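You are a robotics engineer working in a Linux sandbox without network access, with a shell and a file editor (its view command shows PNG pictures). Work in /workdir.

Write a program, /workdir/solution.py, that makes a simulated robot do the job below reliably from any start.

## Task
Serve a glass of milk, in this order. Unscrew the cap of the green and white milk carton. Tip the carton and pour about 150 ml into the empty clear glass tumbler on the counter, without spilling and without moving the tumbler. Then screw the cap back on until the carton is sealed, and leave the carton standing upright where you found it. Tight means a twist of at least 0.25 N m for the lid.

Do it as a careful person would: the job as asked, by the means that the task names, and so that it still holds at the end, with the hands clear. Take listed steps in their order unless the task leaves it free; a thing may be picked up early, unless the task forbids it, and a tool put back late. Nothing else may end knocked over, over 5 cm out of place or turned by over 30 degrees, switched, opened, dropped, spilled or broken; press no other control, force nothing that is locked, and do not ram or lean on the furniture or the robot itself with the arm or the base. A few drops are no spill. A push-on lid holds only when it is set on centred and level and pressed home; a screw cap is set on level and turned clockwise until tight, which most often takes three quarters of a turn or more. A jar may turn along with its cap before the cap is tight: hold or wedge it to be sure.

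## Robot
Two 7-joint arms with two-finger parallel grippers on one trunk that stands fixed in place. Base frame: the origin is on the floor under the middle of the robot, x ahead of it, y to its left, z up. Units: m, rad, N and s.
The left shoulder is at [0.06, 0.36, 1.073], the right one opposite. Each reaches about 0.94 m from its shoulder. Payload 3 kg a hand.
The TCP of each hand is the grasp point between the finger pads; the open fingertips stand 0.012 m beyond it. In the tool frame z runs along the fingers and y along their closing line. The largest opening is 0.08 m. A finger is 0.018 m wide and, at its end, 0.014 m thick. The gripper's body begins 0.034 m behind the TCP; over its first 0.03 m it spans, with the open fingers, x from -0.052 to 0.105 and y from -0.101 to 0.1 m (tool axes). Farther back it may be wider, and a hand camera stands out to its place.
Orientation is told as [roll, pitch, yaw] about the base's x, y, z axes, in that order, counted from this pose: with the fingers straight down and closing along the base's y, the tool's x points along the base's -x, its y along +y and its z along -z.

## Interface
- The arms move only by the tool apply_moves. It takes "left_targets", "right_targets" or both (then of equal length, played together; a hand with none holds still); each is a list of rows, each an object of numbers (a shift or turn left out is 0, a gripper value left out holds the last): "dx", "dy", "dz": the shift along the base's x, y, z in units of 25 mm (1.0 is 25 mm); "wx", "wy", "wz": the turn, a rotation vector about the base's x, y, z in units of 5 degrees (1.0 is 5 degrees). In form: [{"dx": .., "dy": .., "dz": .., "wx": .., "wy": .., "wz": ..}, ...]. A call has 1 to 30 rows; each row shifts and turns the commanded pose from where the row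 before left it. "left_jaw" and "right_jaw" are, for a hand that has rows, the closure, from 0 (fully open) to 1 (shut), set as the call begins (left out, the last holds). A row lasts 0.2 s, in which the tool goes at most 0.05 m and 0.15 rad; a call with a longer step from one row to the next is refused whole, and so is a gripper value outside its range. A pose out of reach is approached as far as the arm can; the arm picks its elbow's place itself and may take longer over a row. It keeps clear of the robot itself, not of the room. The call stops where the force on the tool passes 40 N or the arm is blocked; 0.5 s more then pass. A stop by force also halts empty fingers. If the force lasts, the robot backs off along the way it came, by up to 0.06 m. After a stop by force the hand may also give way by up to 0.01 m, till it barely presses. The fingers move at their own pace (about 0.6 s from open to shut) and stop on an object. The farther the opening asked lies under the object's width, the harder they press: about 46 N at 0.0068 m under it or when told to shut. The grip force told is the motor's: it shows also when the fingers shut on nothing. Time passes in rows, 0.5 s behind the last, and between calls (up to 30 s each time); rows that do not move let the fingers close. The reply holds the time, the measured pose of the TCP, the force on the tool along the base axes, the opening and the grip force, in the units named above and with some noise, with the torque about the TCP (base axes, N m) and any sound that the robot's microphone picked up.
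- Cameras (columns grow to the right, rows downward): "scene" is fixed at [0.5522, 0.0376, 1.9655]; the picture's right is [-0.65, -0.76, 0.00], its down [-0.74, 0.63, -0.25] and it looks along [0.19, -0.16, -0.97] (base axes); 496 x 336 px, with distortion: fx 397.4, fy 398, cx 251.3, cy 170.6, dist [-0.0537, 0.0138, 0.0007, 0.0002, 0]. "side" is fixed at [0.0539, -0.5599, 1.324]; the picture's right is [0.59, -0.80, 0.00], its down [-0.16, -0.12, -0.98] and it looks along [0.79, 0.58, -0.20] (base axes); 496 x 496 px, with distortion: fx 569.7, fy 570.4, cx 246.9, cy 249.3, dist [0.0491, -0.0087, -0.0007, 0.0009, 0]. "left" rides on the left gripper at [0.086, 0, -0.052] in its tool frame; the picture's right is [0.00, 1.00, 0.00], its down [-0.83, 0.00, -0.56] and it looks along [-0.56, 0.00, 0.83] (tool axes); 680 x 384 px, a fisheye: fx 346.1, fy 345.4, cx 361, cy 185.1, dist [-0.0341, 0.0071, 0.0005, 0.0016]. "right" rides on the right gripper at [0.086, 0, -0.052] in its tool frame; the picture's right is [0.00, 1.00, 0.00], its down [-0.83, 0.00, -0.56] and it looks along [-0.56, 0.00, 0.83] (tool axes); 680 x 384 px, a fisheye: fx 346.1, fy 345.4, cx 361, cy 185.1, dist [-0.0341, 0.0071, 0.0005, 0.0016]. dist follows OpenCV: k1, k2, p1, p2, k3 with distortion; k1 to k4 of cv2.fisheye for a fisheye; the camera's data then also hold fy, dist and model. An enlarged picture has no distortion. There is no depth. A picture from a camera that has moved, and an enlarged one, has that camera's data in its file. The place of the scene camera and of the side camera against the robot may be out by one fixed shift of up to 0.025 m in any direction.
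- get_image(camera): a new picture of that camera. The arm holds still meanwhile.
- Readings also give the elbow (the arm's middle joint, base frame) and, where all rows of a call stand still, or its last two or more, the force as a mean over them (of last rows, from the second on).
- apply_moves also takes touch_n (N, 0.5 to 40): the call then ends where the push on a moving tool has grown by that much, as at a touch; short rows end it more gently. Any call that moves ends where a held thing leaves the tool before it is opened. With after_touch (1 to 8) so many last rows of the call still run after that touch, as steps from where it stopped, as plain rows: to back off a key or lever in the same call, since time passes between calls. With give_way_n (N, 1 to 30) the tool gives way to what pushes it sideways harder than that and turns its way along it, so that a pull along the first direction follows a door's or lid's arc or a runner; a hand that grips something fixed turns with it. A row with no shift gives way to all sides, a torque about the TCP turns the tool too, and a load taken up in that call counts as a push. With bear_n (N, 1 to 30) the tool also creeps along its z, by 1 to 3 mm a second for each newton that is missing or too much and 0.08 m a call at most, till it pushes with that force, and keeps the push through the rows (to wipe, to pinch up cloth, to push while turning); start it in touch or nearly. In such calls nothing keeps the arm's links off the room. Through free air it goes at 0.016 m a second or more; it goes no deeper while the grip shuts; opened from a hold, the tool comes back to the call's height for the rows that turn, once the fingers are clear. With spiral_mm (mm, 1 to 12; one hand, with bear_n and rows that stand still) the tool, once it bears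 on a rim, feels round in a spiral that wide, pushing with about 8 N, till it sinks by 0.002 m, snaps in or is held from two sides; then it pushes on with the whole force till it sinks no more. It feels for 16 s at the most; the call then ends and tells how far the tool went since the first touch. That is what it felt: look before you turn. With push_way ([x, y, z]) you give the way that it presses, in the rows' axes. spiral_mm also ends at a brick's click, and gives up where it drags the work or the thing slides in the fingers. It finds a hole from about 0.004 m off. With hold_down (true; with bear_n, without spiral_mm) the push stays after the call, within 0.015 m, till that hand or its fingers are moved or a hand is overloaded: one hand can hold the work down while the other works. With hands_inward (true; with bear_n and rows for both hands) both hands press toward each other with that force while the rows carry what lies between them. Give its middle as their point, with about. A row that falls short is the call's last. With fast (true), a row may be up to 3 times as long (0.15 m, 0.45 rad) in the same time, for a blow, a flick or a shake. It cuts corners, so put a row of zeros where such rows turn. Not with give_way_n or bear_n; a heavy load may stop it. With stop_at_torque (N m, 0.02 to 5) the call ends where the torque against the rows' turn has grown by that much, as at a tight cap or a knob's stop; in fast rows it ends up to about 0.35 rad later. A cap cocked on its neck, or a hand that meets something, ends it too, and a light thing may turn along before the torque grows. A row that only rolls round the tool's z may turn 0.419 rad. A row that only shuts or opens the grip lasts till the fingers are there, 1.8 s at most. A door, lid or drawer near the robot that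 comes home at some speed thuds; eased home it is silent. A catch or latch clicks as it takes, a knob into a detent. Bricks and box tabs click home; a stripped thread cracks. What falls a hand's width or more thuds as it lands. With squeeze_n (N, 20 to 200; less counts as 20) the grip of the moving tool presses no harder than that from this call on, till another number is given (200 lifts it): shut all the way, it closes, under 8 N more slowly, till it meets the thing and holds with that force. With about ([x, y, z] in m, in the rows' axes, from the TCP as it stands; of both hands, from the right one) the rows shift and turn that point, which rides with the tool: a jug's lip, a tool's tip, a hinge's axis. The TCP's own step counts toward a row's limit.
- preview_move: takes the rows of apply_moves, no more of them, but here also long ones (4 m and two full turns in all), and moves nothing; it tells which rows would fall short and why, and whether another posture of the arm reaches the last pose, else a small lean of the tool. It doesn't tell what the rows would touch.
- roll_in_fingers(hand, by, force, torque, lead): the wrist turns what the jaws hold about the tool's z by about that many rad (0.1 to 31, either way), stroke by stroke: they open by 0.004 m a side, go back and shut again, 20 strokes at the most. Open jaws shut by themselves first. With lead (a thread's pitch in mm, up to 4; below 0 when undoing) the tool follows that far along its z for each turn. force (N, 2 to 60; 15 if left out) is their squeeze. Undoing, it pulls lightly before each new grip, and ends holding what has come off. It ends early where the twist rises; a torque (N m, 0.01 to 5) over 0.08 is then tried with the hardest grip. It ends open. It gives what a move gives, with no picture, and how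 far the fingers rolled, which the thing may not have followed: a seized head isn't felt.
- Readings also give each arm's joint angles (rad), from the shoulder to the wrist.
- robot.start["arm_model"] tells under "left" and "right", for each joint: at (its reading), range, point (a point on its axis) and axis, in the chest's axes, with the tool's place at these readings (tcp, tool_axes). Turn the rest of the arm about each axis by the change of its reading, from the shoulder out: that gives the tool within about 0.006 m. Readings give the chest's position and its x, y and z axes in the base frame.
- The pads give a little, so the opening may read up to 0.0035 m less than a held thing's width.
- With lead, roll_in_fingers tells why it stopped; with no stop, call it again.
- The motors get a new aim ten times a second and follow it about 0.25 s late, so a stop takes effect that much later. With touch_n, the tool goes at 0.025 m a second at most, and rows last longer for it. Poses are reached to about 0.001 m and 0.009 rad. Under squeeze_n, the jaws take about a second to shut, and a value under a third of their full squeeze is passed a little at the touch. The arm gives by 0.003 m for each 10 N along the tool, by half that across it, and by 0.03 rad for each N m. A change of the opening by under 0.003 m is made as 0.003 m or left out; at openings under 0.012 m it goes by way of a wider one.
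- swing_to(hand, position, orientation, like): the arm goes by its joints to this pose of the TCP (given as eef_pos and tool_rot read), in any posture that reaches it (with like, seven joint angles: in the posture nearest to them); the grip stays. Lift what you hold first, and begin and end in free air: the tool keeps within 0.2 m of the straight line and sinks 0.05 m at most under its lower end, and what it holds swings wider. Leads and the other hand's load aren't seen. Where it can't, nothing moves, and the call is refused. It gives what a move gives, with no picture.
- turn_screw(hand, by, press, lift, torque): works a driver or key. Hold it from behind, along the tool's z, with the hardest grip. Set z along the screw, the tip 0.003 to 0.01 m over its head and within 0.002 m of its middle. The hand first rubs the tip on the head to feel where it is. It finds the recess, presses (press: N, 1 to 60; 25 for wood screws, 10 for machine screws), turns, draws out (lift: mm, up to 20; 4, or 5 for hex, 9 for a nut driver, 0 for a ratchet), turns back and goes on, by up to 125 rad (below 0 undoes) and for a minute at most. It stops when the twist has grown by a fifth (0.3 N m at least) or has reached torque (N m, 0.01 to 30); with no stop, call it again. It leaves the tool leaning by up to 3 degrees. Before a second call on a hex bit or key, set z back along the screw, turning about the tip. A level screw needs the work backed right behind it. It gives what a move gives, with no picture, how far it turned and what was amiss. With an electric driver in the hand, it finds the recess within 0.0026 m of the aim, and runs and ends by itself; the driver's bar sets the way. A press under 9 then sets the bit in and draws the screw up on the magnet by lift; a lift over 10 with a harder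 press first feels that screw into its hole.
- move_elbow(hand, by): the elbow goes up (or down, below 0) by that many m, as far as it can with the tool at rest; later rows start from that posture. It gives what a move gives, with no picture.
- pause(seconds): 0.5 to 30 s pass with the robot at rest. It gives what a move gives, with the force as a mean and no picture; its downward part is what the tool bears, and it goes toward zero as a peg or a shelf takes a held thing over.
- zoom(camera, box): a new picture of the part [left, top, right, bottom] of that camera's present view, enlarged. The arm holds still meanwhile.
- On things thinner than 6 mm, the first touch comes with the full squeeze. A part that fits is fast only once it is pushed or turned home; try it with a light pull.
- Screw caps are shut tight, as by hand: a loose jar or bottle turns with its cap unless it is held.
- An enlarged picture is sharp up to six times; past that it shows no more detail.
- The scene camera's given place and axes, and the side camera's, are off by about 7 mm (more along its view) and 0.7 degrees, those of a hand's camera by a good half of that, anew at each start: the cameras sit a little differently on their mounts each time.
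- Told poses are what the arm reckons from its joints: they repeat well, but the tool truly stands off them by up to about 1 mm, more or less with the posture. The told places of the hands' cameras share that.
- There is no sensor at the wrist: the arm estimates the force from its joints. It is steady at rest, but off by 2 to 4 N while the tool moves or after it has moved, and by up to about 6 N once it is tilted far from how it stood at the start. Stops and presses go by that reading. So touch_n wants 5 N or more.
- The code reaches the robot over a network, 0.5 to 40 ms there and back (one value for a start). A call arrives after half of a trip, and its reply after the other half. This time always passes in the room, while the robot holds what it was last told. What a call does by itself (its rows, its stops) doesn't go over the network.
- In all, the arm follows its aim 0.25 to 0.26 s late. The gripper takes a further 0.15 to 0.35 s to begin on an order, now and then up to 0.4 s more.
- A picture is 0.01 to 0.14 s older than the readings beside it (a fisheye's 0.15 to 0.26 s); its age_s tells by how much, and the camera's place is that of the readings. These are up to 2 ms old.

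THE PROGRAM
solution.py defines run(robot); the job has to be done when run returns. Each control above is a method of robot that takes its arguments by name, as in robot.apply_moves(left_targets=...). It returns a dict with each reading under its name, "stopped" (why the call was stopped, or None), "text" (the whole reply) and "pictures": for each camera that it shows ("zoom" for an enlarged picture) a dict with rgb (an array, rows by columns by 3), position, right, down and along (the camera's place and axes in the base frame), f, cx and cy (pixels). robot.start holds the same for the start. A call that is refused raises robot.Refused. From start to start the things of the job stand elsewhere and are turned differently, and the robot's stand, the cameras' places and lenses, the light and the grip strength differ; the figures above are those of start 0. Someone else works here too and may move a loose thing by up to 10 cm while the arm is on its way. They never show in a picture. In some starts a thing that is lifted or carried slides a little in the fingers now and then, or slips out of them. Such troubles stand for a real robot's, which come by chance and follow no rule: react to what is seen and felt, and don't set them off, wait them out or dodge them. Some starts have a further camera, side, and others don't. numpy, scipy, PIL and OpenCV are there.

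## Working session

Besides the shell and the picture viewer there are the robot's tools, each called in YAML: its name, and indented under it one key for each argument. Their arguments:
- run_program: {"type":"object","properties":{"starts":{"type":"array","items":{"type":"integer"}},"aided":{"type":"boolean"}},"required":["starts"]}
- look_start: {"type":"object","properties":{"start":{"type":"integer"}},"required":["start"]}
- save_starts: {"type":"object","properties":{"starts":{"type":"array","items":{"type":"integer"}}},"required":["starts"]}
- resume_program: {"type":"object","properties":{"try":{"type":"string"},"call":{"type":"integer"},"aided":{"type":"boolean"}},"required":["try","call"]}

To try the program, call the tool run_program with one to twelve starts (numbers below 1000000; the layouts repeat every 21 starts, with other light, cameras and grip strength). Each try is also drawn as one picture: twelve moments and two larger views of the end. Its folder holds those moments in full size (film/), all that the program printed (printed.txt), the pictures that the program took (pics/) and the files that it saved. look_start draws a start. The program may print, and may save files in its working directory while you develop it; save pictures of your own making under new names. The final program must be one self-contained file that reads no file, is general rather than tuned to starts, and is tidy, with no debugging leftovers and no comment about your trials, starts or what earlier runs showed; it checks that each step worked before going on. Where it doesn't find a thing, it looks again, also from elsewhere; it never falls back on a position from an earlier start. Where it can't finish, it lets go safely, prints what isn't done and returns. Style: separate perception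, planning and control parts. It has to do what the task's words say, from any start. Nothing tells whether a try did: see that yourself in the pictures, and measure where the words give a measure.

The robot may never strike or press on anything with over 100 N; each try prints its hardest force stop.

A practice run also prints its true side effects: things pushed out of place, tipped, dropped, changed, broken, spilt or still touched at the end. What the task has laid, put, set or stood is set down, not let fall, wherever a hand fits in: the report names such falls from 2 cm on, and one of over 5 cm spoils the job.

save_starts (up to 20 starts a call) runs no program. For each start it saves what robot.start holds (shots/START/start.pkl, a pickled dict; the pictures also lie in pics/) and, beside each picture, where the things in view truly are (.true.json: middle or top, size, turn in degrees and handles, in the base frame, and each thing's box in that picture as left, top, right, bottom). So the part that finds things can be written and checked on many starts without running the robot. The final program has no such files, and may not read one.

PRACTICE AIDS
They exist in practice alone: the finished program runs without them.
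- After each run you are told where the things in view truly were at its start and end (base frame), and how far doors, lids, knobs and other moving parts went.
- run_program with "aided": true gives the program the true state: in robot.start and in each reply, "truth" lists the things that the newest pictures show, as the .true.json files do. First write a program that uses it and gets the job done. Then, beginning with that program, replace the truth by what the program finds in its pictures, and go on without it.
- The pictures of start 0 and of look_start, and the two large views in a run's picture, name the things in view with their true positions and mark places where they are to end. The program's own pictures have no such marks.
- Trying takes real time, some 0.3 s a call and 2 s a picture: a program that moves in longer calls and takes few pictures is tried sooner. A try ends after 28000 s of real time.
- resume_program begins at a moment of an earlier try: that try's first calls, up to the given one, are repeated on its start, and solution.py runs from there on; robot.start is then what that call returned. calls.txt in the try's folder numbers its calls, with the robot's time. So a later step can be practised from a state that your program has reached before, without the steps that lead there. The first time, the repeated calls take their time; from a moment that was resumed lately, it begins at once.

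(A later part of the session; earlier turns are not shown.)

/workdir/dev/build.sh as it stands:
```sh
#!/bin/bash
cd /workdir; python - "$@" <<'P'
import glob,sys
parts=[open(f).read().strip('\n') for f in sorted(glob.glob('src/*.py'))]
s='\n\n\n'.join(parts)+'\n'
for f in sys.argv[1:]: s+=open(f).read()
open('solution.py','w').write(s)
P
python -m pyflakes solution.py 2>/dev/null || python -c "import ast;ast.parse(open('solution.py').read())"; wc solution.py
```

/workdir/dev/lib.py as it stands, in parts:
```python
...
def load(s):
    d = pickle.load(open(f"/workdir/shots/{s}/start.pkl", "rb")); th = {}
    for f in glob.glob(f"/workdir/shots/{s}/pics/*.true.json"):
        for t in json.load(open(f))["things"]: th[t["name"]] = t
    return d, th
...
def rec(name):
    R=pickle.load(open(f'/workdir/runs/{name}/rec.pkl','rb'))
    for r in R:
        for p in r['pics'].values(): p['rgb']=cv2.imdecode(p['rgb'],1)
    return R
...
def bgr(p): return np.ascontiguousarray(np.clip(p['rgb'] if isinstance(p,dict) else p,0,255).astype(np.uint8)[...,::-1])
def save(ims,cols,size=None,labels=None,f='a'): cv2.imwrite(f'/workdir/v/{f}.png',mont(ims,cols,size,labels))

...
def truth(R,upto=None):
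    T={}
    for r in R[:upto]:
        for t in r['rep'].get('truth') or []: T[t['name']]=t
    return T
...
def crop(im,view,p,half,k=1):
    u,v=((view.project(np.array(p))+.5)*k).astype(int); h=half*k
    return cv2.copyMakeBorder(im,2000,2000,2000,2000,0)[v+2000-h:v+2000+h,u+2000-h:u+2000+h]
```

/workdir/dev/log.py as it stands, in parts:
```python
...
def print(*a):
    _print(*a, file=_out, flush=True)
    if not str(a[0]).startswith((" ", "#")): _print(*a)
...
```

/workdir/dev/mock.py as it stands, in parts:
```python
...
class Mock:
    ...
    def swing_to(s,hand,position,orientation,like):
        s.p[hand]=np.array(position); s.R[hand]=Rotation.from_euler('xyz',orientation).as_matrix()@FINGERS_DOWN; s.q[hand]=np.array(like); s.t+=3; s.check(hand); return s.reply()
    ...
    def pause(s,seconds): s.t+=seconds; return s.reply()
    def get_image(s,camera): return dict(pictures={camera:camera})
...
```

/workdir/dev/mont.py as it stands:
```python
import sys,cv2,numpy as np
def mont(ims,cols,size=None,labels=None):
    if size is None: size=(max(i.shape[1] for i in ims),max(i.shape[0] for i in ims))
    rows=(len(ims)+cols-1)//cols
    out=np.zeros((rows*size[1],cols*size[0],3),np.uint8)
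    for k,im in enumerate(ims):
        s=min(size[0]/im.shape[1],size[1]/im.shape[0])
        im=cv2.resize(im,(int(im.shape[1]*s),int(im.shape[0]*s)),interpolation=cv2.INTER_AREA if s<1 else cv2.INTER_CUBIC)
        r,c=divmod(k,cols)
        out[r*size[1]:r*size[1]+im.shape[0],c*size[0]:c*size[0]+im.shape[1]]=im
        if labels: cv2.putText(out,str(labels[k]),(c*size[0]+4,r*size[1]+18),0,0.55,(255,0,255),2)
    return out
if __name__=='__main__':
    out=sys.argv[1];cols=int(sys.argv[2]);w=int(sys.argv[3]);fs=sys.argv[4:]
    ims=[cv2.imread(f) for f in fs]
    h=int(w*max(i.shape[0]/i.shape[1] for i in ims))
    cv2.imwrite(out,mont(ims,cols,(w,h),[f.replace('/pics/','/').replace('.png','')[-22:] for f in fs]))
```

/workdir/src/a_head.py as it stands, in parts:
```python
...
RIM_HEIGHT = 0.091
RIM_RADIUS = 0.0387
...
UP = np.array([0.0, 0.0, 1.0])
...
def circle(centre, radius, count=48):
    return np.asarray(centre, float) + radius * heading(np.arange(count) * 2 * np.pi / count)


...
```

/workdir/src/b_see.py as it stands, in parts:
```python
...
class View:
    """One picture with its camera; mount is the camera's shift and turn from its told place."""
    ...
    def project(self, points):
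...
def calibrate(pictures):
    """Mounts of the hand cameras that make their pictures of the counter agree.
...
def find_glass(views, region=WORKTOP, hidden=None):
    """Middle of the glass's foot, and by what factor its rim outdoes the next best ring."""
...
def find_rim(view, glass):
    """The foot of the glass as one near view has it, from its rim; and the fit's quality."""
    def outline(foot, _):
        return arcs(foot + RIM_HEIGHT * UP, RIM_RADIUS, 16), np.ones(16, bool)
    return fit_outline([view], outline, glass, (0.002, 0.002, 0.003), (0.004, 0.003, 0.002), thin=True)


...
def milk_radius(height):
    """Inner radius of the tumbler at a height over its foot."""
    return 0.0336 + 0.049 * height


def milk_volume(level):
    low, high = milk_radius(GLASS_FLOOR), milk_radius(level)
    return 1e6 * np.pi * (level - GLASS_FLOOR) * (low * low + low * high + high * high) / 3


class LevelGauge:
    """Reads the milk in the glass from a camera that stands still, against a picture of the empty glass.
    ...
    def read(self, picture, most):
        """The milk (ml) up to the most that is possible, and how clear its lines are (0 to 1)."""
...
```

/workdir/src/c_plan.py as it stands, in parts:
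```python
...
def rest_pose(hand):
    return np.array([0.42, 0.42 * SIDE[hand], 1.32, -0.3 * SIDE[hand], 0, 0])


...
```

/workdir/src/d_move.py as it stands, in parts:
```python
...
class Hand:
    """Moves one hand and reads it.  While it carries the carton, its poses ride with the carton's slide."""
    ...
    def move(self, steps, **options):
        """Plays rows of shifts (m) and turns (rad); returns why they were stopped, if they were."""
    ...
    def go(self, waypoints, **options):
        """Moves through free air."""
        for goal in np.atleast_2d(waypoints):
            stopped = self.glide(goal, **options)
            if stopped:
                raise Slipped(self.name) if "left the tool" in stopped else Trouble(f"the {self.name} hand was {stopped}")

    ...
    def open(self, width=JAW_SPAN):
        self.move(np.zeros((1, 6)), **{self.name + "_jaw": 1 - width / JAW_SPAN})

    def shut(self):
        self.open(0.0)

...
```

resume_program:
  try: "019_start24"
  call: 138
  aided: true

```text
start 24: the program ran to its end; ended at 267 s after 18 calls; force stops 0; side effects: glass tipped; spilled 124 ml or g; spilled 9 ml, which were soaked up; glass was pushed out of place; glass is still touched; milk carton is still touched; picture: runs/023_start24/film.png
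truly, at the start (base frame, m): milk carton middle [0.843, 0.102, 1.016], turned -129.0 degrees; tumbler middle [0.856, -0.163, 0.946], turned -151.0 degrees; lid middle [0.843, 0.102, 1.131], turned -129.0 degrees
truly, at the end (base frame, m): milk carton middle [0.584, 0.061, 1.036], turned -157.0 degrees; tumbler middle [0.801, -0.261, 1.15], turned 157.0 degrees; microwave door middle [0.978, -0.174, 1.041], turned to 0.0 degrees (shut 0.0, open 100.0); microwave power dial middle [0.95, -0.403, 1.094], turned to 180.0 degrees (shut 0.0, open 180.0); microwave timer dial middle [0.95, -0.403, 0.997], turned to 0.0 degrees (shut 0.0, open 300.0); lid middle [0.803, -0.439, 0.905], turned 24.0 degrees; microwave turntable middle [1.144, -0.182, 0.948], turned to 0.0 degrees (shut 0.0, open 90.0)
truly, parts that move: microwave power dial turns from 0 (shut) to 180 (open) degrees: 180 at the start, 180 to 180 on the way, 180 at the end; microwave timer dial turns from 0 (shut) to 300 (open) degrees: 0 at the start, 0 to 0 on the way, 0 at the end; microwave door turns from 0 (shut) to 100 (open) degrees: 0 at the start, 0 to 0 on the way, 0 at the end; microwave turntable turns from 0 (shut) to 90 (open) degrees: 0 at the start, 0 to 0 on the way, 0 at the end
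0.0048 [ 0.8554 -0.2003  0.9848]
None
[ 1.766  0.161 -0.686] [([0.802, -0.22, 1.142], 101)]
None
[ 2.121  0.407 -0.583] [([0.802, -0.239, 1.151], 125)]
None
[ 2.551  0.602 -0.37 ] [([0.801, -0.261, 1.15], 150)]
```

```bash
cd /workdir; for r in 019_start29 019_start33 013_start23 013_start27; do grep -E "> close_carton" runs/$r/log.txt | head -1; done; cat > dev/dump.py <<'E'


def run(robot):
    rd = dict(robot.pause(seconds=0.5))
    h = Hand(robot, "right", rd, None); h.aim = rest_pose("right")
    P = lambda q: np.array([*q, 0, 0.7, 0])
    h.open(0.03); h.go(P([0.6, -0.33, 1.25]))
    T = lambda: [(t["centre"], t["tilt"]) for c in ("right", "scene") for t in robot.get_image(camera=c)["truth"] if t["name"] == "tumbler"]
    g = np.array([*T()[0][0][:2], 0.9]); p = g + [0, -0.038, 0.084]
    h.go([P(p + [-0.04, -0.02, 0.1]), P(p + 0.03 * UP)])
    h.go(P(p), speed=0.03); h.shut(); print(h.read("width"), h.read("eef_pos"))
    h.go([P(p + 0.1 * UP), P([g[0] - 0.02, -0.25, 1.10])], speed=0.08)
    print(h.move([[0, 0, 0, 0.07, 0, 0]] * 30)); robot.pause(seconds=10); print(T())
E
dev/build.sh dev/dump.py
```

```text
 [145 201.5] > close_carton
 [193 305.8] > close_carton
 [149 205.3] > close_carton
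 [163 220.9] > close_carton
 1604  9509 80111 solution.py
```

resume_program:
  try: "019_start29"
  call: 145
  aided: true

```text
start 29: the program ran to its end; ended at 231 s after 15 calls; force stops 0; side effects: milk carton is still touched; picture: runs/024_start29/film.png
truly, at the start (base frame, m): milk carton middle [0.748, -0.02, 1.016], turned 40.0 degrees; tumbler middle [0.691, -0.211, 0.946], turned 178.0 degrees; lid middle [0.748, -0.02, 1.131], turned 40.0 degrees
truly, at the end (base frame, m): milk carton middle [0.583, -0.097, 1.035], turned 40.0 degrees; tumbler middle [0.691, -0.211, 0.946], turned 178.0 degrees; microwave door middle [0.878, -0.224, 1.041], turned to 0.0 degrees (shut 0.0, open 100.0); microwave power dial middle [0.85, -0.453, 1.094], turned to 180.0 degrees (shut 0.0, open 180.0); lid middle [0.702, -0.44, 0.905], turned -120.0 degrees; microwave timer dial middle [0.85, -0.453, 0.997], turned to 0.0 degrees (shut 0.0, open 300.0); microwave turntable middle [1.043, -0.232, 0.948], turned to 0.0 degrees (shut 0.0, open 90.0)
truly, parts that move: microwave door turns from 0 (shut) to 100 (open) degrees: 0 at the start, 0 to 0 on the way, 0 at the end; microwave power dial turns from 0 (shut) to 180 (open) degrees: 180 at the start, 180 to 180 on the way, 180 at the end; microwave timer dial turns from 0 (shut) to 300 (open) degrees: 0 at the start, 0 to 0 on the way, 0 at the end; microwave turntable turns from 0 (shut) to 90 (open) degrees: 0 at the start, 0 to 0 on the way, 0 at the end
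0.0 [ 0.657  -0.2663  1.0727]
None
[([0.691, -0.211, 0.946], 0), ([0.691, -0.211, 0.946], 0)]
```

resume_program:
  try: "019_start33"
  call: 193
  aided: true

```text
start 33: the program ran to its end; ended at 340 s after 15 calls; force stops 0; side effects: glass tipped; spilled 138 ml or g; spilled 9 ml, which were soaked up; glass was pushed out of place; glass is still touched; milk carton is still touched; picture: runs/025_start33/film.png
truly, at the start (base frame, m): milk carton middle [0.855, 0.026, 1.016], turned -46.0 degrees; tumbler middle [0.833, -0.139, 0.946], turned -20.0 degrees; lid middle [0.855, 0.026, 1.131], turned -46.0 degrees
truly, at the end (base frame, m): milk carton middle [0.584, -0.018, 1.036], turned -63.0 degrees; tumbler middle [0.815, -0.233, 1.15], turned 10.0 degrees; microwave door middle [0.928, -0.174, 1.041], turned to 0.0 degrees (shut 0.0, open 100.0); microwave power dial middle [0.9, -0.404, 1.094], turned to 180.0 degrees (shut 0.0, open 180.0); microwave timer dial middle [0.9, -0.404, 0.997], turned to 0.0 degrees (shut 0.0, open 300.0); lid middle [0.756, -0.445, 0.905], turned 130.0 degrees; microwave turntable middle [1.093, -0.183, 0.948], turned to 0.0 degrees (shut 0.0, open 90.0); dish cloth middle [0.94, -0.63, 0.901], its own corners [[0.793, -0.486, 0.901], [0.794, -0.773, 0.901], [1.087, -0.774, 0.901], [1.085, -0.488, 0.901]], 97% lying open
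truly, parts that move: microwave door turns from 0 (shut) to 100 (open) degrees: 0 at the start, 0 to 0 on the way, 0 at the end; microwave power dial turns from 0 (shut) to 180 (open) degrees: 180 at the start, 180 to 180 on the way, 180 at the end; microwave timer dial turns from 0 (shut) to 300 (open) degrees: 0 at the start, 0 to 0 on the way, 0 at the end; microwave turntable turns from 0 (shut) to 90 (open) degrees: 0 at the start, 0 to 0 on the way, 0 at the end
0.0053 [ 0.8329 -0.177   0.9839]
None
[([0.815, -0.233, 1.15], 116), ([0.815, -0.233, 1.15], 116)]
```

resume_program:
  try: "013_start23"
  call: 149
  aided: true

```text
start 23: the program ran to its end; ended at 236 s after 15 calls; force stops 0; side effects: milk carton is still touched; picture: runs/026_start23/film.png
truly, at the start (base frame, m): milk carton middle [0.743, -0.019, 1.016], turned 15.0 degrees; tumbler middle [0.779, -0.161, 0.946], turned -161.0 degrees; lid middle [0.743, -0.019, 1.131], turned 15.0 degrees; microwave power dial middle [0.9, -0.454, 1.094], turned to 180.0 degrees (shut 0.0, open 180.0); microwave timer dial middle [0.9, -0.454, 0.997], turned to 0.0 degrees (shut 0.0, open 300.0); microwave door middle [0.928, -0.224, 1.041], turned to 0.0 degrees (shut 0.0, open 100.0)
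truly, at the end (base frame, m): milk carton middle [0.585, -0.019, 1.035], turned 15.0 degrees; tumbler middle [0.779, -0.161, 0.946], turned -161.0 degrees; microwave door middle [0.928, -0.224, 1.041], turned to 0.0 degrees (shut 0.0, open 100.0); lid middle [0.75, -0.359, 0.905], turned -160.0 degrees; microwave power dial middle [0.9, -0.454, 1.094], turned to 180.0 degrees (shut 0.0, open 180.0); microwave timer dial middle [0.9, -0.454, 0.997], turned to 0.0 degrees (shut 0.0, open 300.0); microwave turntable middle [1.093, -0.233, 0.948], turned to 0.0 degrees (shut 0.0, open 90.0)
truly, parts that move: microwave power dial turns from 0 (shut) to 180 (open) degrees: 180 at the start, 180 to 180 on the way, 180 at the end; microwave timer dial turns from 0 (shut) to 300 (open) degrees: 0 at the start, 0 to 0 on the way, 0 at the end; microwave door turns from 0 (shut) to 100 (open) degrees: 0 at the start, 0 to 0 on the way, 0 at the end; microwave turntable turns from 0 (shut) to 90 (open) degrees: 0 at the start, 0 to 0 on the way, 0 at the end
0.0 [ 0.7805 -0.2004  1.0116]
None
[([0.779, -0.161, 0.946], 0), ([0.779, -0.161, 0.946], 0)]
```

resume_program:
  try: "013_start27"
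  call: 163
  aided: true

```text
start 27: the program ran to its end; ended at 254 s after 15 calls; force stops 0; side effects: glass tipped; spilled 129 ml or g; spilled 8 ml, which were soaked up; glass was pushed out of place; glass is still touched; milk carton is still touched; picture: runs/027_start27/film.png
truly, at the start (base frame, m): milk carton middle [0.928, 0.106, 1.016], turned -171.0 degrees; tumbler middle [0.918, -0.121, 0.946], turned -162.0 degrees
truly, at the end (base frame, m): milk carton middle [0.582, -0.019, 1.036], turned -171.0 degrees; tumbler middle [0.901, -0.232, 1.15], turned 174.0 degrees; microwave door middle [0.978, -0.174, 1.041], turned to -0.0 degrees (shut 0.0, open 100.0); microwave power dial middle [0.95, -0.404, 1.094], turned to 180.0 degrees (shut 0.0, open 180.0); microwave timer dial middle [0.95, -0.404, 0.997], turned to 0.0 degrees (shut 0.0, open 300.0); lid middle [0.802, -0.319, 0.905], turned 21.0 degrees; microwave turntable middle [1.143, -0.183, 0.948], turned to 0.0 degrees (shut 0.0, open 90.0); dish cloth middle [0.99, -0.63, 0.901], its own corners [[0.843, -0.486, 0.901], [0.844, -0.774, 0.901], [1.137, -0.774, 0.901], [1.135, -0.488, 0.901]], 97% lying open
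truly, parts that move: microwave door turns from 0 (shut) to 100 (open) degrees: 0 at the start, 0 to 0 on the way, -0 at the end; microwave power dial turns from 0 (shut) to 180 (open) degrees: 180 at the start, 180 to 180 on the way, 180 at the end; microwave timer dial turns from 0 (shut) to 300 (open) degrees: 0 at the start, 0 to 0 on the way, 0 at the end; microwave turntable turns from 0 (shut) to 90 (open) degrees: 0 at the start, 0 to 0 on the way, 0 at the end
0.0053 [ 0.9187 -0.1585  0.9857]
None
[([0.901, -0.232, 1.15], 117), ([0.901, -0.232, 1.15], 117)]
```

```bash
cd /workdir/dev; export OMP_NUM_THREADS=1; cat > t41.py <<'E'
from lib import *
import os
D=pickle.load(open('gauges.pkl','rb')) if os.path.exists('gauges.pkl') else {}
for n in sys.argv[1:]:
    if n in D: continue
    R=rec(n); h=[r['kw']['hand'] for r in R if r['name']=='roll_in_fingers'][0]
    k0=[r['n'] for r in R if r['name']=='roll_in_fingers'][0]
    S=[(c,p) for c,p in [(r['kw']['camera'],next(iter(r['pics'].values()))) for r in R[:k0] if r['name']=='get_image' and r['tag'].endswith('survey')] if c!='scene'][-10:]
    mounts,views,spots=calibrate(S)
    L=[r['pics'][h] for r in R if r['name']=='get_image' and r['kw']['camera']==h and 'fill_glass' in r['tag']]
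    T=truth(R); g=find_glass(views,(np.array(T['tumbler']['centre'][:2])-.1,np.array(T['tumbler']['centre'][:2])+.1))[0] if 'tumbler' in T else find_glass(views)[0]
    D[n]=(mounts[h],g,L[0],L[-1],T.get('tumbler'))
pickle.dump(D,open('gauges.pkl','wb'))
E
python t41.py 019_start24 019_start33 013_start27 019_start25 019_start28 019_start29 019_start31 013_start22 013_start23 013_start26
cat > t42.py <<'E'
from lib import *
D=pickle.load(open('gauges.pkl','rb')); ims=[];lab=[]
for n in sys.argv[1:]:
    m,g,a,b,t=D[n]; v=View(a,m); G=LevelGauge(v,g); foot,q=find_rim(v,g); ml,c=G.read(b,230)
    lev=np.interp(ml,milk_volume(G.HEIGHTS),G.HEIGHTS); w=View(b,m); k=7
    im=cv2.resize(bgr(b),None,fx=k,fy=k,interpolation=cv2.INTER_CUBIC)
    for P,col in ((circle(foot+lev*UP,milk_radius(lev),40),(255,0,255)),(circle(foot+RIM_HEIGHT*UP,RIM_RADIUS,40),(0,255,255)),(circle(foot,.0352,40),(0,255,0))):
        for u,vv in (v.project(P)+.5)*k-.5: cv2.circle(im,(int(u),int(vv)),2,col,-1)
    ims.append(crop(im,v,foot+.046*UP,int(.07*346/np.linalg.norm(v.position-foot-.046*UP)),k)); lab.append(f"{n[-2:]} {ml:.0f}ml {lev*1000:.1f} foot {((foot-g)*1000).round(1)}")
    print(lab[-1],np.linalg.norm(v.position-foot-.07*UP))
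save([cv2.resize(i,(620,620),interpolation=cv2.INTER_AREA) for i in ims],3,None,lab)
E
python t42.py 019_start24 019_start33 013_start27
```

```text
24 153ml 49.5 foot [-0.8  0.1  0.9] 0.24844615591482724
33 153ml 49.5 foot [-0.5 -0.1  0.1] 0.3136249142102526
27 153ml 49.5 foot [-0.8  1.1 -0.4] 0.30681995620332914
```

View /workdir/v/a.png

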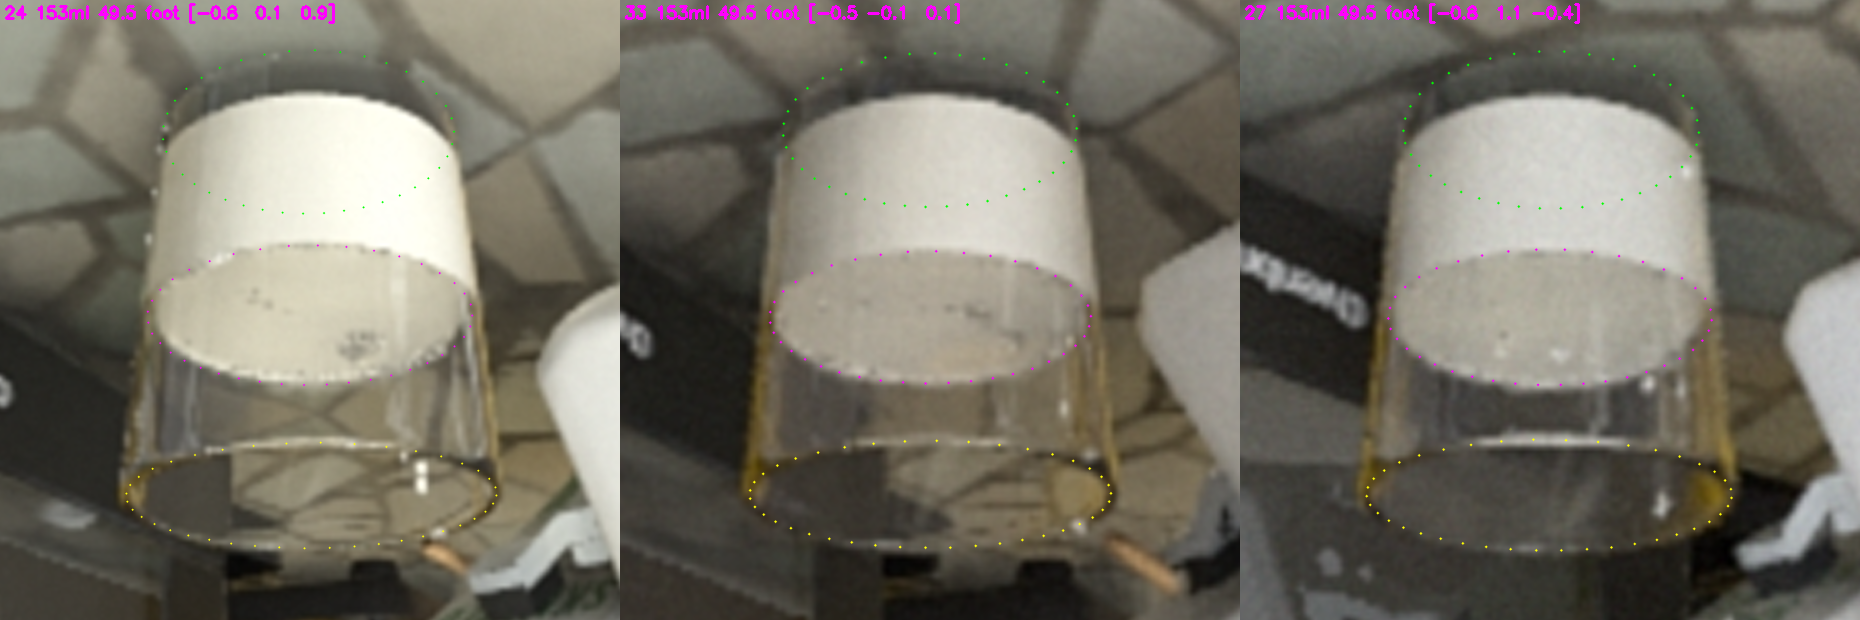

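```bash
cd /workdir; python - <<'E'
s=open('dev/dump.py').read()
s=s.replace('P([g[0] - 0.02, -0.25, 1.10])','P([g[0] - 0.04, -0.33, 1.10])').replace('h.move([[0, 0, 0, 0.07, 0, 0]] * 30)); robot.pause(seconds=10); print(T())','h.move([[0, 0, 0, -0.07, 0, 0]] * 30)); robot.pause(seconds=2); print(T())')
open('dev/dump2.py','w').write(s)
E
dev/build.sh dev/dump2.py
```

```text
 1604  9509 80111 solution.py
```

resume_program:
  try: "019_start24"
  call: 138
  aided: true

```text
start 24: the program ran to its end; ended at 236 s after 15 calls; force stops 0; side effects: glass tipped; spilled 134 ml or g; glass was pushed out of place; glass is still touched; milk carton is still touched; something was spilt; picture: runs/028_start24/film.png
truly, at the start (base frame, m): milk carton middle [0.843, 0.102, 1.016], turned -129.0 degrees; tumbler middle [0.856, -0.163, 0.946], turned -151.0 degrees; lid middle [0.843, 0.102, 1.131], turned -129.0 degrees
truly, at the end (base frame, m): milk carton middle [0.584, 0.061, 1.036], turned -157.0 degrees; tumbler middle [0.819, -0.381, 1.09], turned 166.0 degrees; microwave power dial middle [0.95, -0.403, 1.094], turned to 180.0 degrees (shut 0.0, open 180.0); microwave timer dial middle [0.95, -0.403, 0.997], turned to 0.0 degrees (shut 0.0, open 300.0); lid middle [0.803, -0.439, 0.905], turned 24.0 degrees; microwave door middle [0.978, -0.174, 1.041], turned to 0.0 degrees (shut 0.0, open 100.0); microwave turntable middle [1.144, -0.182, 0.948], turned to 0.0 degrees (shut 0.0, open 90.0); dish cloth middle [0.99, -0.63, 0.901], its own corners [[0.843, -0.486, 0.901], [0.844, -0.773, 0.901], [1.137, -0.773, 0.901], [1.135, -0.488, 0.901]], 97% lying open
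truly, parts that move: microwave power dial turns from 0 (shut) to 180 (open) degrees: 180 at the start, 180 to 180 on the way, 180 at the end; microwave timer dial turns from 0 (shut) to 300 (open) degrees: 0 at the start, 0 to 0 on the way, 0 at the end; microwave door turns from 0 (shut) to 100 (open) degrees: 0 at the start, 0 to 0 on the way, 0 at the end; microwave turntable turns from 0 (shut) to 90 (open) degrees: 0 at the start, 0 to 0 on the way, 0 at the end
0.0048 [ 0.8564 -0.2011  0.9851]
None
[([0.819, -0.381, 1.09], 123), ([0.819, -0.381, 1.09], 123)]
```

```bash
cd /workdir/dev; export OMP_NUM_THREADS=1; python - <<'E'
from lib import *
P={}
for n in ('019_start24','019_start33','013_start27'):
    R=pickle.load(open(f'/workdir/runs/{n}/rec.pkl','rb'))
    r=[r for r in R if r['name']=='pause' and 'fill_glass' in r['tag']][-1]['rep']
    k=[r for r in R if r['tag']=='pour' or r['tag'].startswith('pour')][-1]
    P[round(k['rep']['clock'])]=(list(r['right_eef_pos']),list(r['right_tool_rot']),list(r['right_joint angles']))
print(P.keys())
open('again.py','w').write(f'''

def run(robot):
    import pickle
    P = {P}
    t = robot.pause(seconds=0.5)["clock"]; p, o, q = P[min(P, key=lambda k: abs(k - t))]
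    robot.swing_to(hand="right", position=[p[0] - 0.04, p[1] - 0.03, p[2] + 0.12], orientation=o, like=q)
    robot.swing_to(hand="right", position=p, orientation=o, like=q); robot.pause(seconds=1)
    a = robot.get_image(camera="right")["pictures"]["right"]; robot.pause(seconds=30)
    pickle.dump([a, robot.get_image(camera="right")["pictures"]["right"]], open("again.pkl", "wb"))
''')
E
./build.sh dev/again.py
```

```text
dict_keys([210, 306, 221])
 1601  9504 80246 solution.py
```

resume_program:
  try: "019_start24"
  call: 138

```text
start 24: the program ran to its end; ended at 247 s after 7 calls; force stops 0; side effects: milk carton is still touched; picture: runs/029_start24/film.png
truly, at the start (base frame, m): milk carton middle [0.843, 0.102, 1.016], turned -129.0 degrees; tumbler middle [0.856, -0.163, 0.946], turned -151.0 degrees; lid middle [0.843, 0.102, 1.131], turned -129.0 degrees
truly, at the end (base frame, m): milk carton middle [0.584, 0.061, 1.036], turned -157.0 degrees; tumbler middle [0.856, -0.163, 0.946], turned -151.0 degrees; microwave power dial middle [0.95, -0.403, 1.094], turned to 180.0 degrees (shut 0.0, open 180.0); microwave timer dial middle [0.95, -0.403, 0.997], turned to 0.0 degrees (shut 0.0, open 300.0); microwave door middle [0.978, -0.174, 1.041], turned to 0.0 degrees (shut 0.0, open 100.0); lid middle [0.803, -0.439, 0.905], turned 24.0 degrees; microwave turntable middle [1.144, -0.182, 0.948], turned to 0.0 degrees (shut 0.0, open 90.0); dish cloth middle [0.99, -0.63, 0.901], its own corners [[0.843, -0.486, 0.901], [0.844, -0.773, 0.901], [1.137, -0.773, 0.901], [1.135, -0.488, 0.901]], 97% lying open
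truly, parts that move: microwave power dial turns from 0 (shut) to 180 (open) degrees: 180 at the start, 180 to 180 on the way, 180 at the end; microwave timer dial turns from 0 (shut) to 300 (open) degrees: 0 at the start, 0 to 0 on the way, 0 at the end; microwave door turns from 0 (shut) to 100 (open) degrees: 0 at the start, 0 to 0 on the way, 0 at the end; microwave turntable turns from 0 (shut) to 90 (open) degrees: 0 at the start, 0 to 0 on the way, 0 at the end
```

resume_program:
  try: "019_start33"
  call: 193

```text
start 33: the program ran to its end; ended at 342 s after 7 calls; force stops 0; side effects: milk carton is still touched; picture: runs/030_start33/film.png
truly, at the start (base frame, m): milk carton middle [0.855, 0.026, 1.016], turned -46.0 degrees; tumbler middle [0.833, -0.139, 0.946], turned -20.0 degrees; lid middle [0.855, 0.026, 1.131], turned -46.0 degrees
truly, at the end (base frame, m): milk carton middle [0.584, -0.018, 1.036], turned -63.0 degrees; tumbler middle [0.833, -0.139, 0.946], turned -20.0 degrees; microwave power dial middle [0.9, -0.404, 1.094], turned to 180.0 degrees (shut 0.0, open 180.0); microwave timer dial middle [0.9, -0.404, 0.997], turned to 0.0 degrees (shut 0.0, open 300.0); microwave door middle [0.928, -0.174, 1.041], turned to 0.0 degrees (shut 0.0, open 100.0); microwave turntable middle [1.093, -0.183, 0.948], turned to 0.0 degrees (shut 0.0, open 90.0)
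truly, parts that move: microwave door turns from 0 (shut) to 100 (open) degrees: 0 at the start, 0 to 0 on the way, 0 at the end; microwave power dial turns from 0 (shut) to 180 (open) degrees: 180 at the start, 180 to 180 on the way, 180 at the end; microwave timer dial turns from 0 (shut) to 300 (open) degrees: 0 at the start, 0 to 0 on the way, 0 at the end; microwave turntable turns from 0 (shut) to 90 (open) degrees: 0 at the start, 0 to 0 on the way, 0 at the end
```

```bash
cd /workdir/dev; export OMP_NUM_THREADS=1; cat > t43.py <<'E'
from lib import *
D=pickle.load(open('gauges.pkl','rb')); ims=[];lab=[]
for n,n2 in (('019_start24','029_start24'),('019_start33','030_start33')):
    m,g,a,b,t=D[n]; G=LevelGauge(View(a,m),g)
    for p in [b]+pickle.load(open(f'/workdir/runs/{n2}/again.pkl','rb')):
        v=View(p,m); foot,q=find_rim(v,g); lev=.0495; k=7
        im=cv2.resize(bgr(p),None,fx=k,fy=k,interpolation=cv2.INTER_CUBIC)
        for P,col in ((circle(foot+lev*UP,milk_radius(lev),40),(255,0,255)),(circle(foot+RIM_HEIGHT*UP,RIM_RADIUS,40),(0,255,255)),(circle(foot,.0352,40),(0,255,0))):
            for u,vv in (v.project(P)+.5)*k-.5: cv2.circle(im,(int(u),int(vv)),2,col,-1)
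        ims.append(crop(im,v,foot+.046*UP,int(.06*346/np.linalg.norm(v.position-foot-.046*UP)),k)); lab.append(f"{n[-2:]} {G.read(p,230)[0]:.0f}")
save([cv2.resize(i,(560,560),interpolation=cv2.INTER_AREA) for i in ims],3,None,lab)
E
python t43.py
```

```text
(no output)
```

View /workdir/v/a.png

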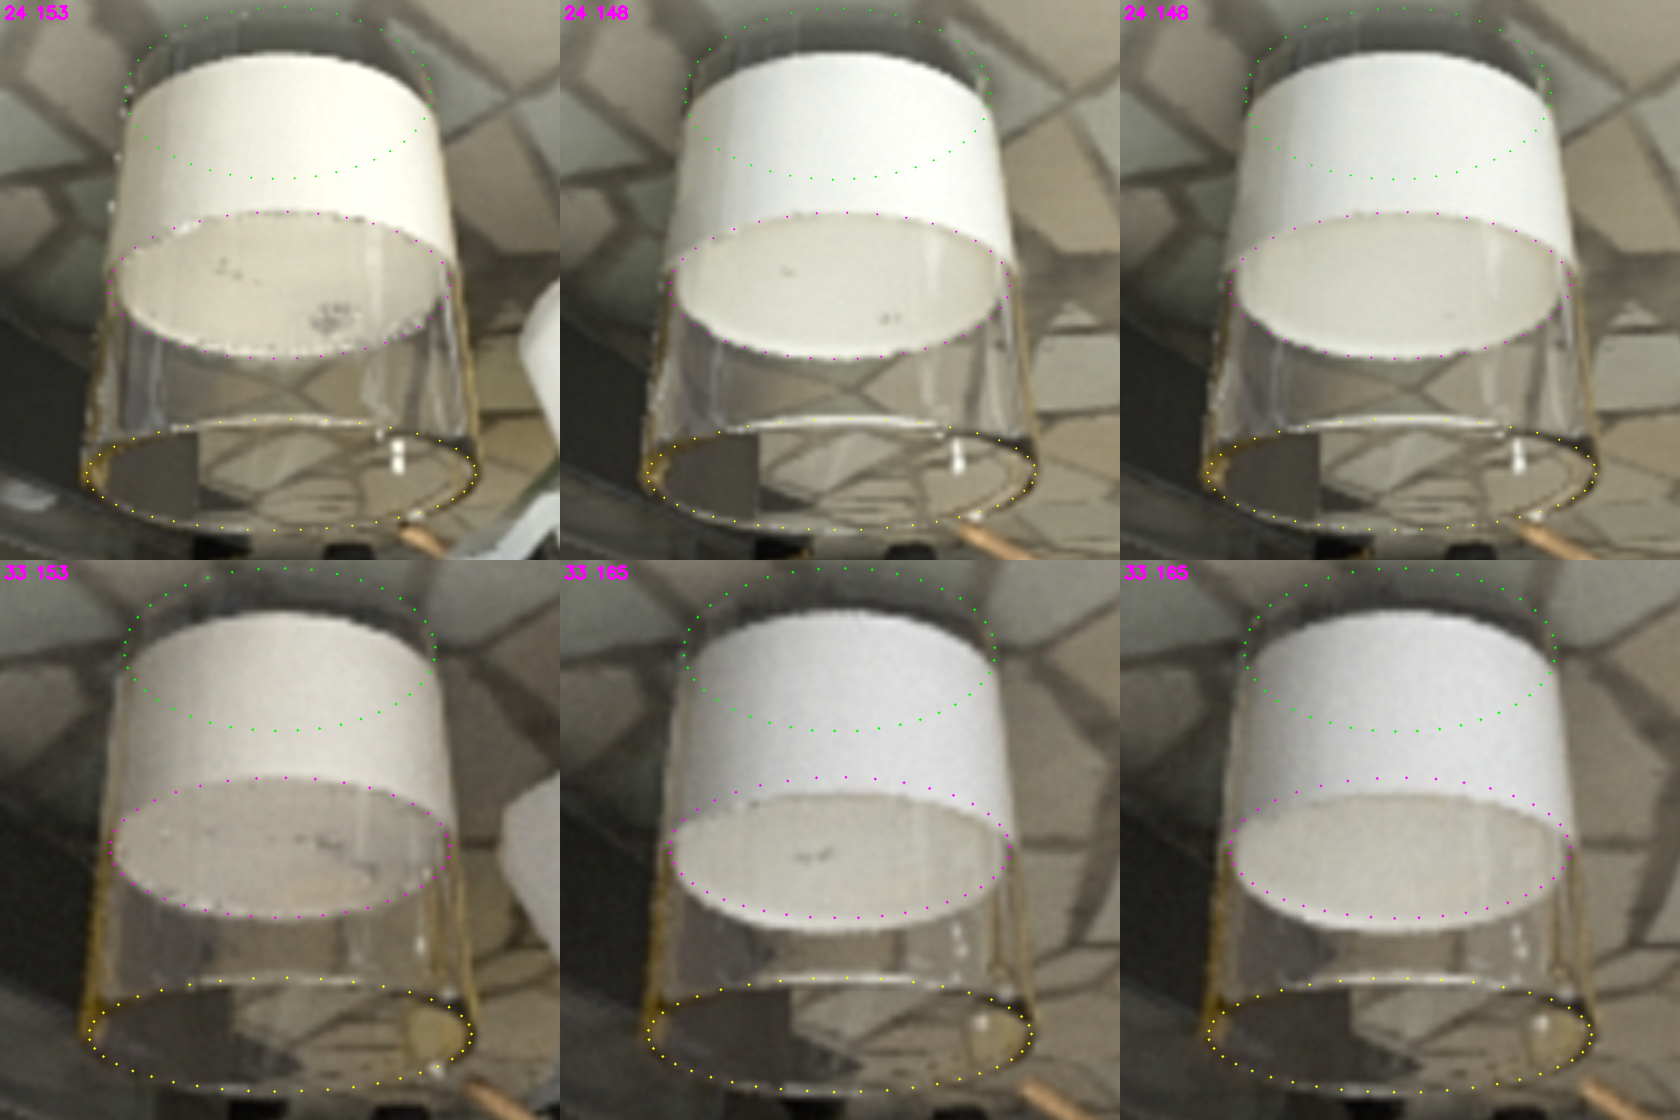

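```bash
cd /workdir/runs; for r in 012_* 013_* 019_*; do echo "$r $(grep ' read ' $r/log.txt | sed 's/.*read //;s/ ml q=0\./:/;s/ tilt.*//' | tr '\n' ' ')"; done
```

```text
012_start12 31:12 35:14 26:14 13:13 31:12 24:14 31:27 13:58 13:60 45:60 56:70 67:64 81:67 97:64 102:66 116:69 122:66 138:63 148:67 
012_start2 13:11 13:15 13:14 13:08 13:14 13:10 13:09 13:15 13:13 13:07 13:10 13:20 13:69 13:63 24:69 37:69 54:66 73:63 83:74 97:73 116:69 128:73 140:75 
012_start5 13:10 13:13 13:14 13:15 13:15 13:49 17:62 30:62 46:66 56:66 69:56 87:60 99:55 108:55 122:55 134:59 140:59 
012_start9 67:05 13:10 13:05 13:07 33:07 62:08 50:07 13:08 64:19 69:27 13:41 13:67 20:68 30:70 45:68 64:56 79:55 99:55 112:57 126:62 142:60 
013_start22 17:08 13:14 13:15 13:11 13:16 15:18 13:16 13:15 13:14 17:14 13:24 13:70 13:69 24:68 37:61 54:62 71:67 81:62 95:58 116:57 124:48 138:54 153:63 
013_start23 13:08 13:07 13:09 69:06 13:12 13:09 13:07 13:08 33:07 46:08 13:08 15:07 13:08 17:08 69:22 13:61 26:62 28:61 43:66 60:64 79:64 91:69 104:64 120:66 134:69 151:70 
013_start25 
013_start26 13:04 13:08 13:12 13:13 13:14 13:12 13:14 13:15 13:17 13:14 13:15 13:15 13:16 13:16 13:15 13:18 13:61 13:58 26:66 33:65 46:56 64:51 85:52 100:50 106:49 128:47 134:55 155:62 
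013_start27 15:15 41:13 35:15 50:16 22:14 54:12 15:16 13:12 58:14 67:14 50:16 56:15 13:15 66:41 13:76 13:71 22:61 33:64 39:69 45:72 52:75 58:76 66:77 75:75 83:78 91:79 102:79 106:75 120:79 128:78 136:74 148:76 153:73 
013_start33 
019_start24 13:06 13:12 13:13 13:14 13:12 13:15 13:07 69:30 18:56 26:52 35:64 48:68 58:67 69:66 87:65 102:69 116:69 130:70 144:73 153:72 
019_start25 13:15 15:16 13:22 24:20 28:21 13:43 13:56 30:68 41:63 58:59 75:60 87:55 99:59 114:46 122:53 126:60 142:59 153:60 159:62 
019_start28 13:09 13:20 13:18 13:17 13:20 13:21 13:23 13:19 13:24 13:21 13:22 13:35 13:74 17:65 33:71 43:63 52:57 75:56 95:54 108:54 122:49 134:52 148:61 
019_start29 13:08 64:05 13:07 13:07 15:06 13:07 13:07 17:06 13:07 15:09 13:06 24:45 13:60 13:49 31:54 46:57 60:58 79:53 93:55 104:67 124:67 132:66 151:67 
019_start31 17:07 13:14 13:20 13:12 13:18 13:16 13:21 13:40 13:64 28:61 39:61 52:59 64:55 79:54 91:52 106:52 118:49 128:54 142:59 157:56 
019_start33 13:11 13:13 17:12 15:12 17:12 13:12 24:12 13:14 69:24 13:45 13:62 20:60 28:66 45:71 60:73 77:75 93:71 108:75 122:73 136:76 153:73 
```

```bash
cd /workdir; ls; ls dev src runs; wc -l src/*; cat dev/build.sh
```

```text
dev
pics
runs
shots
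solution.py
src
start0
v
dev:
again.py
base.py
build.sh
cal.pkl
ctl.py
dump.py
dump2.py
e1.py
e2.py
e3.py
gauges.pkl
hands.py
lib.py
log.py
mock.py
mont.py
necks.pkl
seat.py
seat0.py
sum.sh
t1.py
t10.py
t11.py
t12.py
t13.py
t14.py
t15.py
t16.py
t17.py
t18.py
t19.py
t2.py
t20.py
t21.py
t22.py
t23.py
t24.py
t25.py
t26.py
t27.py
t28.py
t29.py
t3.py
t30.py
t31.py
t32.py
t33.py
t34.py
t35.py
t36.py
t37.py
t38.py
t39.py
t4.py
t40.py
t41.py
t42.py
t43.py
t5.py
t6.py
t7.py
t8.py
t9.py
x1.py

runs:
003_start2
004_start2
005_start2
006_start1
006_start2
007_start0
007_start12
007_start14
007_start17
007_start19
007_start21
007_start3
007_start4
007_start5
007_start6
007_start7
007_start9
008_start14
009_start14
010_start14
011_start12
011_start2
011_start5
011_start9
012_start12
012_start2
012_start5
012_start9
013_start22
013_start23
013_start25
013_start26
013_start27
013_start33
014_start26
015_start26
016_start26
017_start26
018_start26
019_start24
019_start25
019_start28
019_start29
019_start31
019_start33
020_start24
021_start24
022_start24
023_start24
024_start29
025_start33
026_start23
027_start27
028_start24
029_start24
030_start33

src:
a_head.py
b_see.py
c_plan.py
d_move.py
e_job.py
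  127 src/a_head.py
  441 src/b_see.py
  462 src/c_plan.py
  111 src/d_move.py
  450 src/e_job.py
 1591 total
#!/bin/bash
cd /workdir; python - "$@" <<'P'
import glob,sys
parts=[open(f).read().strip('\n') for f in sorted(glob.glob('src/*.py'))]
s='\n\n\n'.join(parts)+'\n'
for f in sys.argv[1:]: s+=open(f).read()
open('solution.py','w').write(s)
P
python -m pyflakes solution.py 2>/dev/null || python -c "import ast;ast.parse(open('solution.py').read())"; wc solution.py
```

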